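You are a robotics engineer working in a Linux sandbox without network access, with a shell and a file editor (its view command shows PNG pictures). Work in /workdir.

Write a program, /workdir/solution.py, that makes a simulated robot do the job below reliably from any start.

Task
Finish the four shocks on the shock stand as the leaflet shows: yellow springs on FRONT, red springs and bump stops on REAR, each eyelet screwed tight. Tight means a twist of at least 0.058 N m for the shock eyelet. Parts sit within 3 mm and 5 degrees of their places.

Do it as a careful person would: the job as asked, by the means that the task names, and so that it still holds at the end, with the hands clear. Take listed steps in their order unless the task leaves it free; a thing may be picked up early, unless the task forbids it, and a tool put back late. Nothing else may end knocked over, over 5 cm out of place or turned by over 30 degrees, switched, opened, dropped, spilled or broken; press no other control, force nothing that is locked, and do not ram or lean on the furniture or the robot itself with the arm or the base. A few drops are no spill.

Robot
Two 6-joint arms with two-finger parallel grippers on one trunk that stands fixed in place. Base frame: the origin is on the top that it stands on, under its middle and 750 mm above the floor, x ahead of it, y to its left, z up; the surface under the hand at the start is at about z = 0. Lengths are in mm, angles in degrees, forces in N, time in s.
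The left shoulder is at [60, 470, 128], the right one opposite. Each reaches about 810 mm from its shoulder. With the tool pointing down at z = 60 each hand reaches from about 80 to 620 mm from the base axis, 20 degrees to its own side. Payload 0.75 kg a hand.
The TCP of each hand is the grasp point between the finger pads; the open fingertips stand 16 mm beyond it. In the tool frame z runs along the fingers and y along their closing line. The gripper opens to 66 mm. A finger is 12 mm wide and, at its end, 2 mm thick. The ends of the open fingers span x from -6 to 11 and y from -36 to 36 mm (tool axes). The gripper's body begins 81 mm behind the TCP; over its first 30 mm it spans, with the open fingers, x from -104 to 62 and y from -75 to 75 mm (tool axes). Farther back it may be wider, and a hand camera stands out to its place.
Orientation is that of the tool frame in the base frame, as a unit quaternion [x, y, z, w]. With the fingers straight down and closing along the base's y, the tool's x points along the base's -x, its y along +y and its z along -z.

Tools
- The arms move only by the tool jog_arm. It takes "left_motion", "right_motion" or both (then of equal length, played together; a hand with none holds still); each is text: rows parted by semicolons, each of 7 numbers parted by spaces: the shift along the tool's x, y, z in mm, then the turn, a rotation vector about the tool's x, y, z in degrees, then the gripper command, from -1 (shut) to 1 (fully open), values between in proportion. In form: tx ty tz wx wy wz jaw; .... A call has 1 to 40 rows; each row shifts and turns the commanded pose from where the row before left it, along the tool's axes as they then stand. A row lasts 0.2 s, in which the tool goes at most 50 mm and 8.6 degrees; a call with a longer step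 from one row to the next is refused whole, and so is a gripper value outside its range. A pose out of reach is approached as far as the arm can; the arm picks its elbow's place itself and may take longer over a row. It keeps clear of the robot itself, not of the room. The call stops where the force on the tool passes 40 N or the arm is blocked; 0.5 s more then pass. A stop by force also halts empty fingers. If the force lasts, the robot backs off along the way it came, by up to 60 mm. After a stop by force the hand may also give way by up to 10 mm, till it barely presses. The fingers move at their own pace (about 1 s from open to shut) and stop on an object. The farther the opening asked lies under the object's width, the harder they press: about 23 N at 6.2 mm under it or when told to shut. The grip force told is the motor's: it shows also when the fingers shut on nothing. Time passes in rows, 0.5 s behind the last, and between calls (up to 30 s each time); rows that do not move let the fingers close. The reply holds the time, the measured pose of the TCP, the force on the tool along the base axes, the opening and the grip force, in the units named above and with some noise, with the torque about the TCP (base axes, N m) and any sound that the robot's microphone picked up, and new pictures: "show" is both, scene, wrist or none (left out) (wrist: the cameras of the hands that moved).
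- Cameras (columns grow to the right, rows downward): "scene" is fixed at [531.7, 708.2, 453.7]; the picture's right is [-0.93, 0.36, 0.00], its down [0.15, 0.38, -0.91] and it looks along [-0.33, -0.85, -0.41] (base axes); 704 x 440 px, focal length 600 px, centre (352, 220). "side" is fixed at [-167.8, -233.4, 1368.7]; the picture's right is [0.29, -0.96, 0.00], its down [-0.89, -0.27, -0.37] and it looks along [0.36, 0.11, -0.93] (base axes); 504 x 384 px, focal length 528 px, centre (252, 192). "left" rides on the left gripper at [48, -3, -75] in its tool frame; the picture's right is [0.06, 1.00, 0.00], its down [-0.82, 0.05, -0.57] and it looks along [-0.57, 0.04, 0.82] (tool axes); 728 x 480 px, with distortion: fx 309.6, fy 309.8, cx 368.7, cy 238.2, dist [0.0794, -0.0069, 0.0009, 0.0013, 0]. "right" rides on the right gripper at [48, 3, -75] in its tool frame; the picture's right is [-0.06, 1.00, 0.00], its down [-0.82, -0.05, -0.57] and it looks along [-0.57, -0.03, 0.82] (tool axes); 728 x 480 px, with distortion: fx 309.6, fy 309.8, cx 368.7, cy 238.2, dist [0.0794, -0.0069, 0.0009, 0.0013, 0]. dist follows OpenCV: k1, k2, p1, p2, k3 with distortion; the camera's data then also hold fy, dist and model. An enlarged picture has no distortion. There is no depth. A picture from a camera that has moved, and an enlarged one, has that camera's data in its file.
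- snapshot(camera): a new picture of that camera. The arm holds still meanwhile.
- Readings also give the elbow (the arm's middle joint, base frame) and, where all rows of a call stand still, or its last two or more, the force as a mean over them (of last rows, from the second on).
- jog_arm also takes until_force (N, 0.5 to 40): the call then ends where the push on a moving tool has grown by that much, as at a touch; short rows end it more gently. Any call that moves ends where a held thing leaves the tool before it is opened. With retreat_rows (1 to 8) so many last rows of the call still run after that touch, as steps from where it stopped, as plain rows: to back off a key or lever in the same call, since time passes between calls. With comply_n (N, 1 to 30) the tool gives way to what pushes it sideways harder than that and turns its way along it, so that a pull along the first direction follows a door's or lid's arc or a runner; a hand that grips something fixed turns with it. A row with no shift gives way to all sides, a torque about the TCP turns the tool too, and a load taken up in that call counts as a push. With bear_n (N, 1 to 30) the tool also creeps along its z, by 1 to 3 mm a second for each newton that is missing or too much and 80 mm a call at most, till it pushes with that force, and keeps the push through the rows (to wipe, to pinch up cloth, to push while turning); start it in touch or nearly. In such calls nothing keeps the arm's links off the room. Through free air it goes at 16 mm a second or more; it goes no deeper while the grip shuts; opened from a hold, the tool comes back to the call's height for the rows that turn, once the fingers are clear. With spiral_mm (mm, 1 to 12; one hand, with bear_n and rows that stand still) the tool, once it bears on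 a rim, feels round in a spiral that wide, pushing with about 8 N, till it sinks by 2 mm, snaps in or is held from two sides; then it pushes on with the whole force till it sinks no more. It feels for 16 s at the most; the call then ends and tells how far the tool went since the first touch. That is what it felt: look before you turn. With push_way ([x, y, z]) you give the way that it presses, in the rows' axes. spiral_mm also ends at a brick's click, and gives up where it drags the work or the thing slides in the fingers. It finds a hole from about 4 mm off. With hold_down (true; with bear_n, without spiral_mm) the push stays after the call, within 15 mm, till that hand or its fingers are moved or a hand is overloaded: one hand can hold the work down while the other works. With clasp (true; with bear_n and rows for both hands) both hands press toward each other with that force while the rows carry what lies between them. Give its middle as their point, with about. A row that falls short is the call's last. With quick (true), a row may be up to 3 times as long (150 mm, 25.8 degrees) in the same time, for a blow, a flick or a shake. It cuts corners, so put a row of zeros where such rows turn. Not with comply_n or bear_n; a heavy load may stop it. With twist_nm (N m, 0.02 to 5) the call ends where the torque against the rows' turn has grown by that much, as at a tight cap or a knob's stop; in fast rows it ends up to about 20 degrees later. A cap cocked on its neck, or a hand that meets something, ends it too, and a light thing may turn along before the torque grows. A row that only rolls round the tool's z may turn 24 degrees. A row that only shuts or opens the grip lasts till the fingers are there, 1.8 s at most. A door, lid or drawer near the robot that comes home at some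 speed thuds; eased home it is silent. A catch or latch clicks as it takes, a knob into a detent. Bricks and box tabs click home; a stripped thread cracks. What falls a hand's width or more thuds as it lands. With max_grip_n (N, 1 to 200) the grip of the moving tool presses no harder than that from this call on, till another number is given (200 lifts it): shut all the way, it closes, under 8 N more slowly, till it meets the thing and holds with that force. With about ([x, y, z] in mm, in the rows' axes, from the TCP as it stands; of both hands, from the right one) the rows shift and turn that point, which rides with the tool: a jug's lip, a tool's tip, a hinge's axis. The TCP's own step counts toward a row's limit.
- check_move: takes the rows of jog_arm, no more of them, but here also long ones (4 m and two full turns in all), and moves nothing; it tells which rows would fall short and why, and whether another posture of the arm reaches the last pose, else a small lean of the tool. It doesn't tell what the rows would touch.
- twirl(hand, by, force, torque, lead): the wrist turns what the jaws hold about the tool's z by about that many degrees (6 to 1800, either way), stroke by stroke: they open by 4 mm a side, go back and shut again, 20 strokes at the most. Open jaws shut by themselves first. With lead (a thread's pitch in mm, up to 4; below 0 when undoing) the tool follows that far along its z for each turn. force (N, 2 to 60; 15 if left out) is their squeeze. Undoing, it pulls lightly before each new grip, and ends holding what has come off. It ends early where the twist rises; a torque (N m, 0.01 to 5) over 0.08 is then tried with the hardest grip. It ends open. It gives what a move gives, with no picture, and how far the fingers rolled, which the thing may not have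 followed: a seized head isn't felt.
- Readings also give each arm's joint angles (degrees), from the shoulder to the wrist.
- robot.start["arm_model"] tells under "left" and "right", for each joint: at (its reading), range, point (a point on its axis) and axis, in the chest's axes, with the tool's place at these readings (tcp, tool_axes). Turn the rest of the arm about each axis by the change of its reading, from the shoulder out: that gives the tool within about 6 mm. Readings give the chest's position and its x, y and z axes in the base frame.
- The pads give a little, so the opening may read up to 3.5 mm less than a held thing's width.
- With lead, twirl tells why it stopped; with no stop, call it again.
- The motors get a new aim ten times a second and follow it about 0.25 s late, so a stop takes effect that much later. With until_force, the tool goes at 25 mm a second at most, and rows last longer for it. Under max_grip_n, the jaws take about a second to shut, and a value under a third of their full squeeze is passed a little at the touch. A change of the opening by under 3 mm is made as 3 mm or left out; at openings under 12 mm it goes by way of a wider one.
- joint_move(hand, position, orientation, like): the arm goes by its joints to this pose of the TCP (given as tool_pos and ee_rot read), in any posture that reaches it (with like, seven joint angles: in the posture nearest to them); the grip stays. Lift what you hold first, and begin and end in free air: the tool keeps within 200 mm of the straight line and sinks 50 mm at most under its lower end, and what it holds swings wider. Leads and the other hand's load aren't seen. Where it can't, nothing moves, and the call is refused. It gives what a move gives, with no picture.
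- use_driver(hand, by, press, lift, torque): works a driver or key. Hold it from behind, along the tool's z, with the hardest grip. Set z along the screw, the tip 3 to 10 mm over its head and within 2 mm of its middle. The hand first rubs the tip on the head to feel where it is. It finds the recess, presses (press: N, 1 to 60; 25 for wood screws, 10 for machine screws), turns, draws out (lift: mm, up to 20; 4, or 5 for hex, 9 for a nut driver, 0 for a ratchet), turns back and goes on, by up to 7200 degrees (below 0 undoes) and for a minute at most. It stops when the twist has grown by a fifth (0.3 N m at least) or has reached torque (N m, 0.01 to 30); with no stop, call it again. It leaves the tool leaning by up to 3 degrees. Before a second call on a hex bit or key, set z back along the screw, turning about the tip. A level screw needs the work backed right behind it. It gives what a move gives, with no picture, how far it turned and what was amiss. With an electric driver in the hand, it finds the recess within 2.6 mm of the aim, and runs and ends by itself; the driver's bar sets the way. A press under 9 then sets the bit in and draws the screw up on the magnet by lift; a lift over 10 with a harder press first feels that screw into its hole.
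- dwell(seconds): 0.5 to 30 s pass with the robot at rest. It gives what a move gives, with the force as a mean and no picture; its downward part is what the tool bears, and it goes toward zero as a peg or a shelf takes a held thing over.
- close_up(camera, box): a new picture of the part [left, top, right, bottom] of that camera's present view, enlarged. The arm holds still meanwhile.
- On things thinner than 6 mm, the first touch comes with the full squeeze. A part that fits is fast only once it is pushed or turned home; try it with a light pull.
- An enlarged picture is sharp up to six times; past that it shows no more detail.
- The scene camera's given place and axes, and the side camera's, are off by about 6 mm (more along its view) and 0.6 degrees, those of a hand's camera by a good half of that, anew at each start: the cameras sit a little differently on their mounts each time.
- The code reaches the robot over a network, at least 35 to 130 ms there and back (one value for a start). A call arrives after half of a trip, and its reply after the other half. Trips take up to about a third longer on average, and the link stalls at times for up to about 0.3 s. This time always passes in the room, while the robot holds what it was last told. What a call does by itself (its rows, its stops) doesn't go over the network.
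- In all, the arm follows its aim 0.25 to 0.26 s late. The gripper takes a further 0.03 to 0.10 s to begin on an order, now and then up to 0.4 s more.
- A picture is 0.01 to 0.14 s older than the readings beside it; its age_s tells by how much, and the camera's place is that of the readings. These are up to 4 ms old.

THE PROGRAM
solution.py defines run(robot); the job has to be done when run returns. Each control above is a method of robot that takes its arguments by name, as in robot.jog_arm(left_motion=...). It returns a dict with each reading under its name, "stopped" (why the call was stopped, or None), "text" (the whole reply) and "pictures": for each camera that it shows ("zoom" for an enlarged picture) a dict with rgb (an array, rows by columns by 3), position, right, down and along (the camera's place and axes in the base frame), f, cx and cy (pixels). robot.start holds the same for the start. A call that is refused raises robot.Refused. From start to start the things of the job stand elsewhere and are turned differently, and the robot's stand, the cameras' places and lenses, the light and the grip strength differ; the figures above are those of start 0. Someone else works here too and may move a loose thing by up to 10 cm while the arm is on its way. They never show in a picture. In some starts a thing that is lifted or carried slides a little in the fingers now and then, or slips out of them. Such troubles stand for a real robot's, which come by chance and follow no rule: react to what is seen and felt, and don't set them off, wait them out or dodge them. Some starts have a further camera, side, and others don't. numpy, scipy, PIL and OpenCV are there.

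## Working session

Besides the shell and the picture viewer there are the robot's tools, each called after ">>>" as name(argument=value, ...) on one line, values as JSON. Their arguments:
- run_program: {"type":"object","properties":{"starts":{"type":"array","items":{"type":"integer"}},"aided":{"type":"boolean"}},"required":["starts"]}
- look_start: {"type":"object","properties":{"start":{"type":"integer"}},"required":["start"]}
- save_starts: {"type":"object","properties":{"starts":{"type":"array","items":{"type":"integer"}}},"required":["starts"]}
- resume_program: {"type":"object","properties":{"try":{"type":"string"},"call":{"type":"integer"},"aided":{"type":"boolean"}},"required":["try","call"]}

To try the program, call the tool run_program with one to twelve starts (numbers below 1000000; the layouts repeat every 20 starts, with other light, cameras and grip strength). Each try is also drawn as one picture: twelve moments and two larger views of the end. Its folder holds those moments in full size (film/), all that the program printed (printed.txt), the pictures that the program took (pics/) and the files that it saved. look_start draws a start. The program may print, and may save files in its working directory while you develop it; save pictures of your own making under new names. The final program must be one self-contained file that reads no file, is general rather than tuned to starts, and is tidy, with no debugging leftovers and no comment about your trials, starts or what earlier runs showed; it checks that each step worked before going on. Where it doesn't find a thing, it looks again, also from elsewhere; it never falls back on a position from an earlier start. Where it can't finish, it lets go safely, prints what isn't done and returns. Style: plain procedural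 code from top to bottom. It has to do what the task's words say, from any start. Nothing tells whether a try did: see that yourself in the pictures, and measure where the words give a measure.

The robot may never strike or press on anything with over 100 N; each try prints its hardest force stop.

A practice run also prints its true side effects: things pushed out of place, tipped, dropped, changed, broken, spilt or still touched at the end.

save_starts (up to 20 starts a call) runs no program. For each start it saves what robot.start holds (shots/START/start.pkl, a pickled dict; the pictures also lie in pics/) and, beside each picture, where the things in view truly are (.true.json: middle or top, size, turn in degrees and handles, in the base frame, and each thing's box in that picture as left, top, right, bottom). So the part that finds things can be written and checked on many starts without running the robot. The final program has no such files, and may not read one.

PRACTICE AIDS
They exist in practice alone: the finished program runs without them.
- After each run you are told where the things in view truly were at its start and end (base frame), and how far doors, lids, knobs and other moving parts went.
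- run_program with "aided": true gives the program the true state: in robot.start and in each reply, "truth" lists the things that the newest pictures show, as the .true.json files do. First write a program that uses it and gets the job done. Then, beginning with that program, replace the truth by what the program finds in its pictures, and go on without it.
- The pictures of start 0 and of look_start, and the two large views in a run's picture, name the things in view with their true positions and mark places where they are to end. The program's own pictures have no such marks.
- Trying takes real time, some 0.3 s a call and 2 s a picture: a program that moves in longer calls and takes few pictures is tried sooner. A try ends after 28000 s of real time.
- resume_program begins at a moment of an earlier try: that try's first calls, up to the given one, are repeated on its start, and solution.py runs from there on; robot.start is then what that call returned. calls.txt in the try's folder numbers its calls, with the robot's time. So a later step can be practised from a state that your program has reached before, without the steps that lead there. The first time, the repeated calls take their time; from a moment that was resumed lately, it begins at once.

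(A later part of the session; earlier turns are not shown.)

```bash
cd /workdir && ls runs | tail -20 && grep -E "PLANT|ODD|TROUBLE|blocked|SURVEY" runs/040_start*/log.txt | cut -c1-220 | head -100
```

```text
036_start42
036_start47
036_start48
036_start50
036_start51
036_start57
036_start59
037_start59
038_start59
039_start59
040_start103
040_start110
040_start203
040_start208
040_start217
040_start300
040_start311
040_start62
040_start71
040_start79
runs/040_start103/log.txt:   6    7 SURVEY
runs/040_start103/log.txt:  69  177 PLANTED cup [ 140.00 -110.00    0.00]
runs/040_start103/log.txt:  92  223 PLANTED cup [ 130.00  100.00    0.00]
runs/040_start103/log.txt: 112  344 PLANTED collar [ 154.00 -364.00    0.00]
runs/040_start103/log.txt: 134  386 PLANTED collar [ 150.00  160.00    0.00]
runs/040_start103/log.txt: 201  514 SURVEY
runs/040_start110/log.txt:   6    7 SURVEY
runs/040_start110/log.txt:  61  160 TROUBLE the cup is no longer where it was
runs/040_start110/log.txt: 493  965 SURVEY
runs/040_start203/log.txt:   6    6 SURVEY
runs/040_start203/log.txt:  98  235 TROUBLE the right arm was stopped: practice drop
runs/040_start203/log.txt: 171  377 SURVEY
runs/040_start203/log.txt: 262  552 TROUBLE the right arm was stopped: practice drop
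runs/040_start203/log.txt: 299  626 SURVEY
runs/040_start203/log.txt: 343  711 ODD grip bump stop None inf
runs/040_start203/log.txt: 446  930 TROUBLE the left arm was stopped: practice drop
runs/040_start203/log.txt: 447  931 SURVEY
runs/040_start203/log.txt: 494 1046 ODD grip short spring left 11.03
runs/040_start203/log.txt: 499 1062 TROUBLE the fingers did not get down round the short spring
runs/040_start203/log.txt: 582 1227 TROUBLE the right arm was stopped: practice drop
runs/040_start203/log.txt: 625 1296 SURVEY
runs/040_start203/log.txt: 665 1382 ODD grip long spring right 10.97
runs/040_start203/log.txt: 773 1573 TROUBLE the right arm was stopped: practice drop
runs/040_start203/log.txt: 839 1683 SURVEY
runs/040_start203/log.txt: 921 1826 TROUBLE the right arm was stopped: practice drop
runs/040_start203/log.txt: 930 1837 ODD grip eyelet right 5.18
runs/040_start203/log.txt:1269 2443 SURVEY
runs/040_start208/log.txt:   6    6 SURVEY
runs/040_start208/log.txt: 266  570 TROUBLE the left arm was stopped: practice drop
runs/040_start208/log.txt: 267  570 SURVEY
runs/040_start208/log.txt: 311  659 ODD grip bump stop None inf
runs/040_start208/log.txt: 320  691 TROUBLE the fingers did not get down round the bump stop
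runs/040_start208/log.txt: 425  956 TROUBLE the right arm was stopped: practice drop
runs/040_start208/log.txt: 465 1022 SURVEY
runs/040_start208/log.txt: 669 1383 TROUBLE the right arm was stopped: practice drop
runs/040_start208/log.txt: 733 1491 SURVEY
runs/040_start208/log.txt: 829 1666 SURVEY
runs/040_start208/log.txt: 901 1804 SURVEY
runs/040_start217/log.txt:   6    7 SURVEY
runs/040_start217/log.txt: 101  233 TROUBLE the right arm was stopped: practice drop
runs/040_start217/log.txt: 174  384 SURVEY
runs/040_start217/log.txt: 269  587 SURVEY
runs/040_start217/log.txt: 341  745 TROUBLE the collar is no longer where it was
runs/040_start217/log.txt: 347  762 SURVEY
runs/040_start217/log.txt: 442  973 SURVEY
runs/040_start300/log.txt:   6    6 SURVEY
runs/040_start300/log.txt: 236  522 TROUBLE the left arm was stopped: practice drop
runs/040_start300/log.txt: 237  523 SURVEY
runs/040_start300/log.txt: 395  928 TROUBLE the right arm was stopped: practice drop
runs/040_start300/log.txt: 433  991 SURVEY
runs/040_start300/log.txt: 519 1217 TROUBLE the left arm was stopped: stopped in row 9 (left hand): the held thing left the tool; the commanded pose is now the measured one
runs/040_start300/log.txt: 520 1218 SURVEY
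runs/040_start300/log.txt: 660 1447 TROUBLE the right arm was stopped: practice drop
runs/040_start300/log.txt: 661 1448 SURVEY
runs/040_start300/log.txt: 841 1775 TROUBLE the right arm was stopped: practice drop
runs/040_start300/log.txt: 905 1869 SURVEY
runs/040_start300/log.txt: 989 1996 TROUBLE the right arm was stopped: practice drop
runs/040_start300/log.txt:1274 2484 SURVEY
runs/040_start311/log.txt:   6    7 SURVEY
runs/040_start311/log.txt:  65  171 TROUBLE the right arm was stopped: practice drop
runs/040_start311/log.txt: 114  256 TROUBLE the collar is no longer where it was
runs/040_start311/log.txt: 120  272 SURVEY
runs/040_start311/log.txt: 376  795 TROUBLE the left arm was stopped: practice drop
runs/040_start311/log.txt: 377  795 SURVEY
runs/040_start311/log.txt: 472  978 TROUBLE the right arm was stopped: practice drop
runs/040_start311/log.txt: 514 1063 SURVEY
runs/040_start311/log.txt: 839 1665 TROUBLE the right arm was stopped: practice drop
runs/040_start311/log.txt:1071 2074 SURVEY
runs/040_start62/log.txt:   6    6 SURVEY
runs/040_start62/log.txt: 476  969 TROUBLE the cup is no longer where it was
runs/040_start62/log.txt: 482  983 SURVEY
runs/040_start71/log.txt:   6    6 SURVEY
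runs/040_start79/log.txt:   6    7 SURVEY
runs/040_start79/log.txt: 695 1394 TROUBLE the eyelet is no longer where it was
runs/040_start79/log.txt: 701 1403 SURVEY
```

```bash
cd /workdir && wc -l src/*.py && cat build.py
```

```text
   110 src/p0_head.py
   304 src/p1_arm.py
   263 src/p2_grid.py
   177 src/p3_room.py
   258 src/p4_shapes.py
   312 src/p5_survey.py
   252 src/p6_plans.py
   228 src/p7_work.py
   124 src/p8_screw.py
    62 src/p9_run.py
  2090 total
import sys,glob,re
parts=sorted(glob.glob('/workdir/src/p*.py'))
s='\n\n'.join(open(p).read().rstrip('\n')+'\n' for p in parts)
open('/workdir/dev/sol.py','w').write(s)
if sys.argv[1:]==['final']:
    s=re.sub(r'\n{4,}','\n\n\n',''.join(l for l in s.splitlines(True) if not l.rstrip().endswith('#D')))
else:
    for t in sys.argv[1:]: s+='\n\n'+open('/workdir/dev/'+t+'.py').read()
if sys.argv[1:]: open('/workdir/solution.py','w').write(s)
```

```bash
cd /workdir && cat src/p0_head.py src/p1_arm.py
```

```text
"""Finishes the four shocks on the shock stand.

Lengths are in mm, angles in radians unless a name says otherwise, and poses are 4 x 4 matrices.
The world frame is that of the grid on the cutting mat, which lies close to the base frame.
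"""
from itertools import product

import cv2
import numpy as np
from scipy.ndimage import map_coordinates
from scipy.optimize import least_squares
from scipy.spatial.transform import Rotation

DEG = np.pi / 180
HANDS = ("left", "right")
SIDE = {"left": 1, "right": -1}
OTHER = {"left": "right", "right": "left"}
X, Y, Z = np.eye(3)
HALF_TURN = np.diag([1.0, -1.0, -1.0, 1.0])

STEPS = ("collar", "bump stop", "short spring", "long spring", "cup", "eyelet")
PARTS_OF = {"FRONT": ("collar", "short spring", "cup", "eyelet"),
            "REAR": ("collar", "bump stop", "long spring", "cup", "eyelet")}
MAT_Z = 16.0
STAND_Z = 34.0
ENGAGED = 3.0  # how far above its seat an eyelet sits before it is screwed down

ARM = {}
WORLD = {}


class Trouble(Exception):
    """A step cannot be carried out."""


def note(*a): pass  #D
def keep(*a): pass  #D
def dump(*a): pass  #D
def state(*a): pass  #D
def checkpoint(*a): pass  #D


# ---------------------------------------------------------------- geometry

def first(items):
    return items[0]


def rot(vector):
    return cv2.Rodrigues(np.asarray(vector, float))[0]


def rotvec(matrix):
    return Rotation.from_matrix(matrix).as_rotvec()


def pose(rotation, position):
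    result = np.eye(4)
    result[:3, :3], result[:3, 3] = rotation, position
    return result


def shift(vector):
    return pose(np.eye(3), vector)


def lifted(frame, height):
    return shift(Z * height) @ frame


def turn_about(point, vector):
    rotation = rot(vector)
    return pose(rotation, point - rotation @ point)


def inverse(frame):
    return pose(frame[:3, :3].T, -frame[:3, :3].T @ frame[:3, 3])


def apply(frame, points):
    return np.asarray(points) @ frame[:3, :3].T + frame[:3, 3]


def unit(vector):
    return vector / np.maximum(np.linalg.norm(vector, axis=-1, keepdims=True), 1e-9)


def wrap(angle, period=2 * np.pi):
    return (angle + period / 2) % period - period / 2


def align(start, end):
    """The shortest rotation that takes one direction to another."""
    axis = np.cross(start, end)
    if np.linalg.norm(axis) < 1e-9:
        return np.eye(3) if start @ end > 0 else rot(unit(np.cross(start, [0.6, 0.8, 0.1])) * np.pi)
    return rot(unit(axis) * np.arctan2(np.linalg.norm(axis), start @ end))


def downward(yaw, pitch=0.0):
    """A tool orientation with a level closing line. A positive pitch lifts the camera's side."""
    return rot(Z * yaw) @ np.diag([-1.0, 1.0, -1.0]) @ rot(Y * pitch)


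def heading(frame):
    return np.arctan2(-frame[0, 1], frame[1, 1])


def tilt_of(frame):
    return np.arccos(np.clip(frame[2, 2], -1, 1))
# ---------------------------------------------------------------- the arms

HAND_TO_TOOL = np.array([[0.0, 0, 1], [0, 1, 0], [-1, 0, 0]])
FRICTION = np.array([0.3, 0.5, 0.4, 0.15, 0.1, 0.3]) * DEG
STICKING = np.array([0.35, 0.3, 0.2, -1, -1, 0.4]) * DEG
SAG = np.array([0.0, 0.9, 0.55, 0.0, 0.15, 0.1]) * DEG
LOWEST_ANGLES = np.array([-74, -112, 13, -150, 15, -157]) * DEG
HIGHEST_ANGLES = np.array([74, 40, 132, 150, 122, 157]) * DEG
CALIBRATION_SPREAD = np.r_[[2.5 * DEG] * 6, [4.0] * 3, [0.4 * DEG] * 3, [6.0, 6.0, 3.0], [0.2 * DEG] * 3]
STEADY_BEND = 28 * DEG
LIFT, SPIN = np.eye(6)[[1, 5]]
FULL_GAP = 66.0


def set_up_arms(robot):
    start = robot.start
    for hand in HANDS:
        model = start["arm_model"][hand]
        points = np.array([model["point"][1], model["point"][3], model["point"][5], model["tcp"]])
        ARM[hand] = {"shoulder": points[0] + start["chest position"],
                     "links": np.linalg.norm(np.diff(points, axis=0), axis=1),
                     "errors": np.zeros(18), "foot": np.eye(4), "sightings": [], "residual": None,
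                     "sag": SAG.copy(), "bias": np.zeros(6), "passes": 0, "in step": False,
                     "opening": FULL_GAP, "held": None, "outlook": None}
    take_readings(start)
    for hand in HANDS:
        ARM[hand]["aim"] = ARM[hand]["read"]
        ARM[hand]["mount"] = inverse(ARM[hand]["read"]) @ camera_as_read(start["pictures"][hand])


def take_readings(reply):
    for hand in HANDS:
        if hand + "_tool_pos" in reply:
            rotation = Rotation.from_quat(reply[hand + "_ee_rot"]).as_matrix()
            ARM[hand].update(read=pose(rotation, reply[hand + "_tool_pos"]), gap=reply[hand + "_finger_gap"],
                             force=np.array(reply[hand + "_ft_force"]), twist=-rotation[:, 2] @ reply[hand + "_torque"])
    return reply


def camera_as_read(picture):
    axes = np.array([picture["right"], picture["down"], picture["along"]]).T
    return pose(Rotation.from_matrix(axes).as_matrix(), picture["position"])


def joints(hand, tool):
    """Pan, lift, elbow bend, forearm roll, wrist pitch and spin for a pose of the tool."""
    upper, fore, palm = ARM[hand]["links"]
    wrist = tool[:3, 3] - palm * tool[:3, 2] - ARM[hand]["shoulder"]
    pan = np.arctan2(wrist[1], wrist[0])
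    bend = np.arccos(min((wrist @ wrist - upper ** 2 - fore ** 2) / (2 * upper * fore), 1.0))
    lift = -np.arctan2(wrist[2], np.hypot(*wrist[:2])) - np.arctan2(fore * np.sin(bend), upper + fore * np.cos(bend))
    rest = (rot(Z * pan) @ rot(Y * (lift + bend))).T @ tool[:3, :3] @ HAND_TO_TOOL.T
    return np.array([pan, lift, bend, np.arctan2(rest[1, 0], -rest[2, 0]),
                     np.arctan2(np.hypot(*rest[0, 1:]), rest[0, 0]), np.arctan2(rest[0, 1], rest[0, 2])])


def linkage(hand, angles):
    """A point on each joint's axis, the axes, and the pose of the tool."""
    upper, fore, palm = ARM[hand]["links"]
    point, rotation, points, axes = ARM[hand]["shoulder"], np.eye(3), [], []
    for axis, angle, length in zip((Z, Y, Y, X, Y, X), angles, (0, upper, fore, 0, 0, palm)):
        points.append(point)
        axes.append(rotation @ axis)
        rotation = rotation @ rot(axis * angle)
        point = point + length * rotation[:, 0]
    return np.array(points), np.array(axes), pose(rotation @ HAND_TO_TOOL, point)


def arm_foot(hand, errors):
    return shift(errors[12:15]) @ turn_about(ARM[hand]["shoulder"], errors[15:18])


def camera_mount(hand, errors=None):
    errors = ARM[hand]["errors"] if errors is None else errors
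    return ARM[hand]["mount"] @ pose(rot(errors[9:12]), errors[6:9])


def with_residual(hand, tool, sign):
    """Near the last picture, adds or takes off what the arm's model could not explain in that picture."""
    if ARM[hand]["residual"] is None:
        return tool
    seen_at, move, turn = ARM[hand]["residual"]
    apart = np.linalg.norm(tool[:3, 3] - seen_at[:3, 3]) + 150 * np.linalg.norm(tool[:3, :3] - seen_at[:3, :3])
    weight = sign * np.exp(-(apart / 120) ** 2)
    return pose(rot(turn * weight) @ tool[:3, :3], tool[:3, 3] + move * weight)


def tool_at(hand, angles):
    """The true pose of the tool when the joints read these angles."""
    arm = ARM[hand]
    return with_residual(hand, arm["foot"] @ linkage(hand, angles + arm["errors"][:6])[2], 1)


def true_tool(hand):
    return tool_at(hand, joints(hand, ARM[hand]["read"]))


def angles_for(hand, tool):
    """What the joints read when the tool truly has this pose."""
    arm = ARM[hand]
    return joints(hand, inverse(arm["foot"]) @ with_residual(hand, tool, -1)) - arm["errors"][:6]


def reach_margin(hand, tool):
    """The angle that the joint nearest to its limit has left."""
    angles = angles_for(hand, tool)
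    return min(np.min(angles - LOWEST_ANGLES), np.min(HIGHEST_ANGLES - angles))


def leaned(hand, tool, pivot=None, bend=0.0, give=0.0):
    """The pose, leaned toward the shoulder about a point as far as reaching it requires.

    A nearly straight elbow is unsteady, so a bend may be asked for, less give times the lean that it costs.
    """
    pivot = tool[:3, 3] if pivot is None else pivot
    axis = unit(np.cross(pivot - ARM[hand]["shoulder"], Z))
    for lean in np.r_[np.arange(0, 6, 0.25), np.arange(6, 45)] * DEG:
        result = turn_about(pivot, axis * lean) @ tool
        angles = angles_for(hand, result)
        if angles[2] > max(LOWEST_ANGLES[2], bend - give * lean) and angles[4] < HIGHEST_ANGLES[4]:
            return result
    return tool


def raised(hand, goal, tip, rise):
    """The pose with the tip straight above its place in a goal, for which the elbow need not get much straighter."""
    above = lifted(goal, rise)
    return leaned(hand, above, apply(above, tip), min(angles_for(hand, goal)[2], STEADY_BEND) - 3 * DEG)


def calibrate(hand, read, camera, covariance):
    """Fits the offsets of joints, camera and foot to all places at which the camera has seen itself."""
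    arm = ARM[hand]
    certainty = np.linalg.inv(2 * covariance + np.diag(np.r_[[0.2] * 3, [0.04 * DEG] * 3] ** 2))
    arm["sightings"] = arm["sightings"][:9] + arm["sightings"][9:][-24:] + [(joints(hand, read), camera, certainty)]
    errors = arm["errors"]
    for _ in range(3 if len(arm["sightings"]) < 6 else 1):
        normal, pull = np.diag(CALIBRATION_SPREAD ** -2), -errors * CALIBRATION_SPREAD ** -2
        foot, mount = arm_foot(hand, errors), camera_mount(hand, errors)
        for angles, seen, weight in arm["sightings"]:
            points, axes, tool = linkage(hand, angles + errors[:6])
            points, expected = apply(foot, points), foot @ tool @ mount
            place, rotation, zero = expected[:3, 3], expected[:3, :3], np.zeros((3, 3))
            slope = np.block([[np.cross(axes, place - points).T, rotation, zero, np.eye(3),
                               np.cross(np.eye(3), place - points[0]).T],
                              [axes.T, zero, rotation, zero, np.eye(3)]])
            miss = np.r_[seen[:3, 3] - place, rotvec(seen[:3, :3] @ rotation.T)]
            if len(arm["sightings"]) > 6:
                weight = weight / np.sqrt(1 + miss @ weight @ miss / 12)
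            normal += slope.T @ weight @ slope
            pull += slope.T @ weight @ miss
        errors = errors + np.linalg.solve(normal, pull)
    arm.update(errors=errors, foot=arm_foot(hand, errors), residual=None)
    seen, expected = camera @ inverse(camera_mount(hand)), tool_at(hand, joints(hand, read))
    arm["residual"] = (seen, seen[:3, 3] - expected[:3, 3], rotvec(seen[:3, :3] @ expected[:3, :3].T))


def jog(hand, rows, rest=1, **options):
    """Plays rows of shifts and turns (in degrees) with the present opening, and then rows of rest."""
    arm = ARM[hand]
    jaw = 2 * arm["opening"] / FULL_GAP - 1
    rows = [[*row, jaw] for row in list(rows) + [np.zeros(6)] * rest]
    for done in range(0, len(rows), 40):
        text = ";".join(" ".join("%.4f" % value for value in row) for row in rows[done:done + 40])
        try:
            reply = take_readings(WORLD["robot"].jog_arm(**{hand + "_motion": text}, **options))
            stop = reply["stopped"] or "out of reach" in reply["text"] and "the pose is out of reach"
        except WORLD["robot"].Refused as refusal:
            stop = str(refusal)
        if stop:
            arm.update({"aim": arm["read"], "in step": False})
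            raise Trouble("the %s arm was stopped: %s" % (hand, stop))


def play(hand, path, rest=1, **options):
    """Sends the motors' aim through the given joint angles, one row each."""
    rows = []
    for angles in path:
        aim = linkage(hand, np.r_[angles[:2], max(angles[2], 4 * DEG), angles[3:]])[2]
        step = inverse(ARM[hand]["aim"]) @ aim
        turn = rotvec(step[:3, :3])
        count = int(max(np.linalg.norm(step[:3, 3]) / 48, np.linalg.norm(turn) / (8.4 * DEG))) + 1
        rows += [np.r_[rot(turn * i / count).T @ step[:3, 3], turn / DEG] / count for i in range(count)]
        ARM[hand]["aim"] = aim
    jog(hand, rows, rest, **options)


def set_opening(hand, opening, **options):
    ARM[hand]["opening"] = opening
    play(hand, [], **options)


def get_in_step(hand):
    """Gives the arm an aim that is exactly known. The hand has to be in free air."""
    aim = linkage(hand, joints(hand, ARM[hand]["read"]) - ARM[hand]["sag"])[2]
    try:
        take_readings(WORLD["robot"].joint_move(hand=hand, position=aim[:3, 3].tolist(),
                                                orientation=Rotation.from_matrix(aim[:3, :3]).as_quat().tolist()))
        ARM[hand].update({"aim": aim, "in step": True})
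    except WORLD["robot"].Refused as refusal:
        print("The %s arm goes on from its readings: %s" % (hand, refusal))


def follow(hand, legs, pace=36.0, rest=1):
    """Moves along legs, each a list of joint angles, at up to pace mm a row and easing at their ends."""
    arm = ARM[hand]
    last, path = joints(hand, arm["aim"]), []
    for leg in legs:
        corners = np.array([last] + [angles - arm["sag"] for angles in leg])
        tools = np.array([linkage(hand, angles)[2] for angles in corners])
        lengths = np.maximum(np.linalg.norm(np.diff(tools[:, :3, 3], axis=0), axis=1) / pace,
                             np.linalg.norm(np.diff(tools[:, :3, :3], axis=0), axis=(1, 2)) / (11 * DEG))
        way = np.r_[0, np.cumsum(lengths + 1e-6)]
        count = int(1.4 * way[-1]) + 1
        shares = np.arange(1, count + 1) / count
        eased = (shares - 0.4 * np.sin(2 * np.pi * shares) / (2 * np.pi)) * way[-1]
        path += list(np.array([np.interp(eased, way, column) for column in corners.T]).T)
        last = corners[-1]
    play(hand, path, rest)
    arm.update(bias=np.zeros(6), passes=0)


def offset_from(hand, goal, tip):
    """How far a point that rides with the tool is from where a pose puts it."""
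    return apply(true_tool(hand), tip) - apply(goal, tip)


def hover(hand, goal, tip, tolerance, passes=8):
    """Comes down on a pose in free air, with a run-up in every joint so that friction leaves the same lag each time.

    This is repeated until the tip is near enough, and teaches how the arm lags there. Returns whether it is.
    """
    arm = ARM[hand]
    angles = angles_for(hand, goal)
    way = angles - angles_for(hand, raised(hand, goal, tip, 10))
    way[1] = max(way[1], 0.5 * DEG)
    signs = np.where(np.abs(way) > 0.3 * DEG, np.sign(way), 1)
    extra = signs * np.maximum(1.3 * DEG - way * signs, 0)
    for count in range(passes):
        end = angles - arm["sag"] - arm["bias"] + FRICTION * signs
        play(hand, [end - way - extra * share for share in (1, 1, 0.6)]
             + [end - (way + 0.4 * extra) * share for share in (0.8, 0.55, 0.3, 0.1, 0)])
        arm["bias"] = arm["bias"] + (joints(hand, arm["read"]) - angles) / (arm["passes"] + 1.3)
        arm["passes"] = min(arm["passes"] + 1, 2)
        offset = offset_from(hand, goal, tip)
        note("hover", offset)  #D
        if np.hypot(*offset[:2]) < tolerance * (1 + 0.12 * count) and -2.5 < offset[2] < 4:
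            return True
    return False


def nudge(hand, goal, tip, free=True):
    """A short straight move. Joints that would hardly turn stay stuck, and the others make up for them."""
    arm = ARM[hand]
    now = joints(hand, arm["read"])
    points, axes, tool = linkage(hand, now)
    slope = np.r_[np.cross(axes, apply(tool, tip) - points).T, axes.T * 60] * np.c_[[1, 1, 0.6, 1, 1, 1]]
    wanted = angles_for(hand, goal) - now
    moving = np.abs(wanted) > STICKING
    change = np.zeros(6)
    change[moving] = np.linalg.lstsq(slope[:, moving], slope @ wanted, rcond=None)[0]
    start = now - arm["sag"] - arm["bias"] + FRICTION * np.clip(change / (0.1 * DEG), -1, 1)
    count = int(np.linalg.norm(offset_from(hand, goal, tip)) / 4) + 2
    play(hand, [start + change * (i + 1) / count for i in range(count)])
    if free:
        arm["bias"] = arm["bias"] + 0.3 * (np.abs(change) > 0.15 * DEG) * (joints(hand, arm["read"]) - now - change)
    note("nudge", offset_from(hand, goal, tip), change / DEG, (joints(hand, arm["read"]) - now - change) / DEG, arm["force"], arm["gap"])  #D
    return offset_from(hand, goal, tip)


def slide(hand, goal, tip, free=True):
    """Goes straight up or down to a pose, unless it is held up. Returns how far from it the tip ends."""
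    height = offset_from(hand, goal, tip)[2]
    for rise in np.linspace(height, 0, int(abs(height) / 16) + 2)[1:]:
        if nudge(hand, raised(hand, goal, tip, rise), tip, free)[2] * np.sign(height) > 6:
            break
    return offset_from(hand, goal, tip)


def shoulder_turn(hand, goal, tip):
    """The turn of the shoulder's lift alone that brings the tip to its height in a pose."""
    points, axes, tool = linkage(hand, joints(hand, ARM[hand]["read"]))
    return -offset_from(hand, goal, tip)[2] / np.cross(axes[1], apply(tool, tip) - points[1])[2]


def sink(hand, goal, tip, wiggles=np.zeros((5, 6))):
    """Lowers the tool to a pose's height by the shoulder alone, which keeps it from straying.

    The wiggles, one set of joint angles for each row, are laid over that move.
    """
    arm, turn = ARM[hand], shoulder_turn(hand, goal, tip)
    start = joints(hand, arm["read"]) - arm["sag"] - arm["bias"] + LIFT * FRICTION * np.sign(turn)
    play(hand, [start + LIFT * turn * (i + 1) / len(wiggles) + wiggle for i, wiggle in enumerate(wiggles)])
    note("sink", offset_from(hand, goal, tip), len(wiggles), arm["force"], arm["gap"])  #D
    return offset_from(hand, goal, tip)


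def stirring(hand, goal, tip):
    """Wiggles of the wrist that take the tip over its place in a pose and round it in small circles."""
    points, axes, tool = linkage(hand, joints(hand, ARM[hand]["read"]))
    slope = np.cross(axes, apply(tool, tip) - points)[3:5, :2]
    phases = np.linspace(0, 4 * np.pi, 17)[1:]
    circles = 2.5 * np.sqrt(np.abs(np.sin(phases / 4)))[:, None] * np.c_[np.cos(phases), np.sin(phases)]
    return (circles - offset_from(hand, goal, tip)[:2]) @ np.linalg.inv(slope) @ np.eye(6)[3:5]
```

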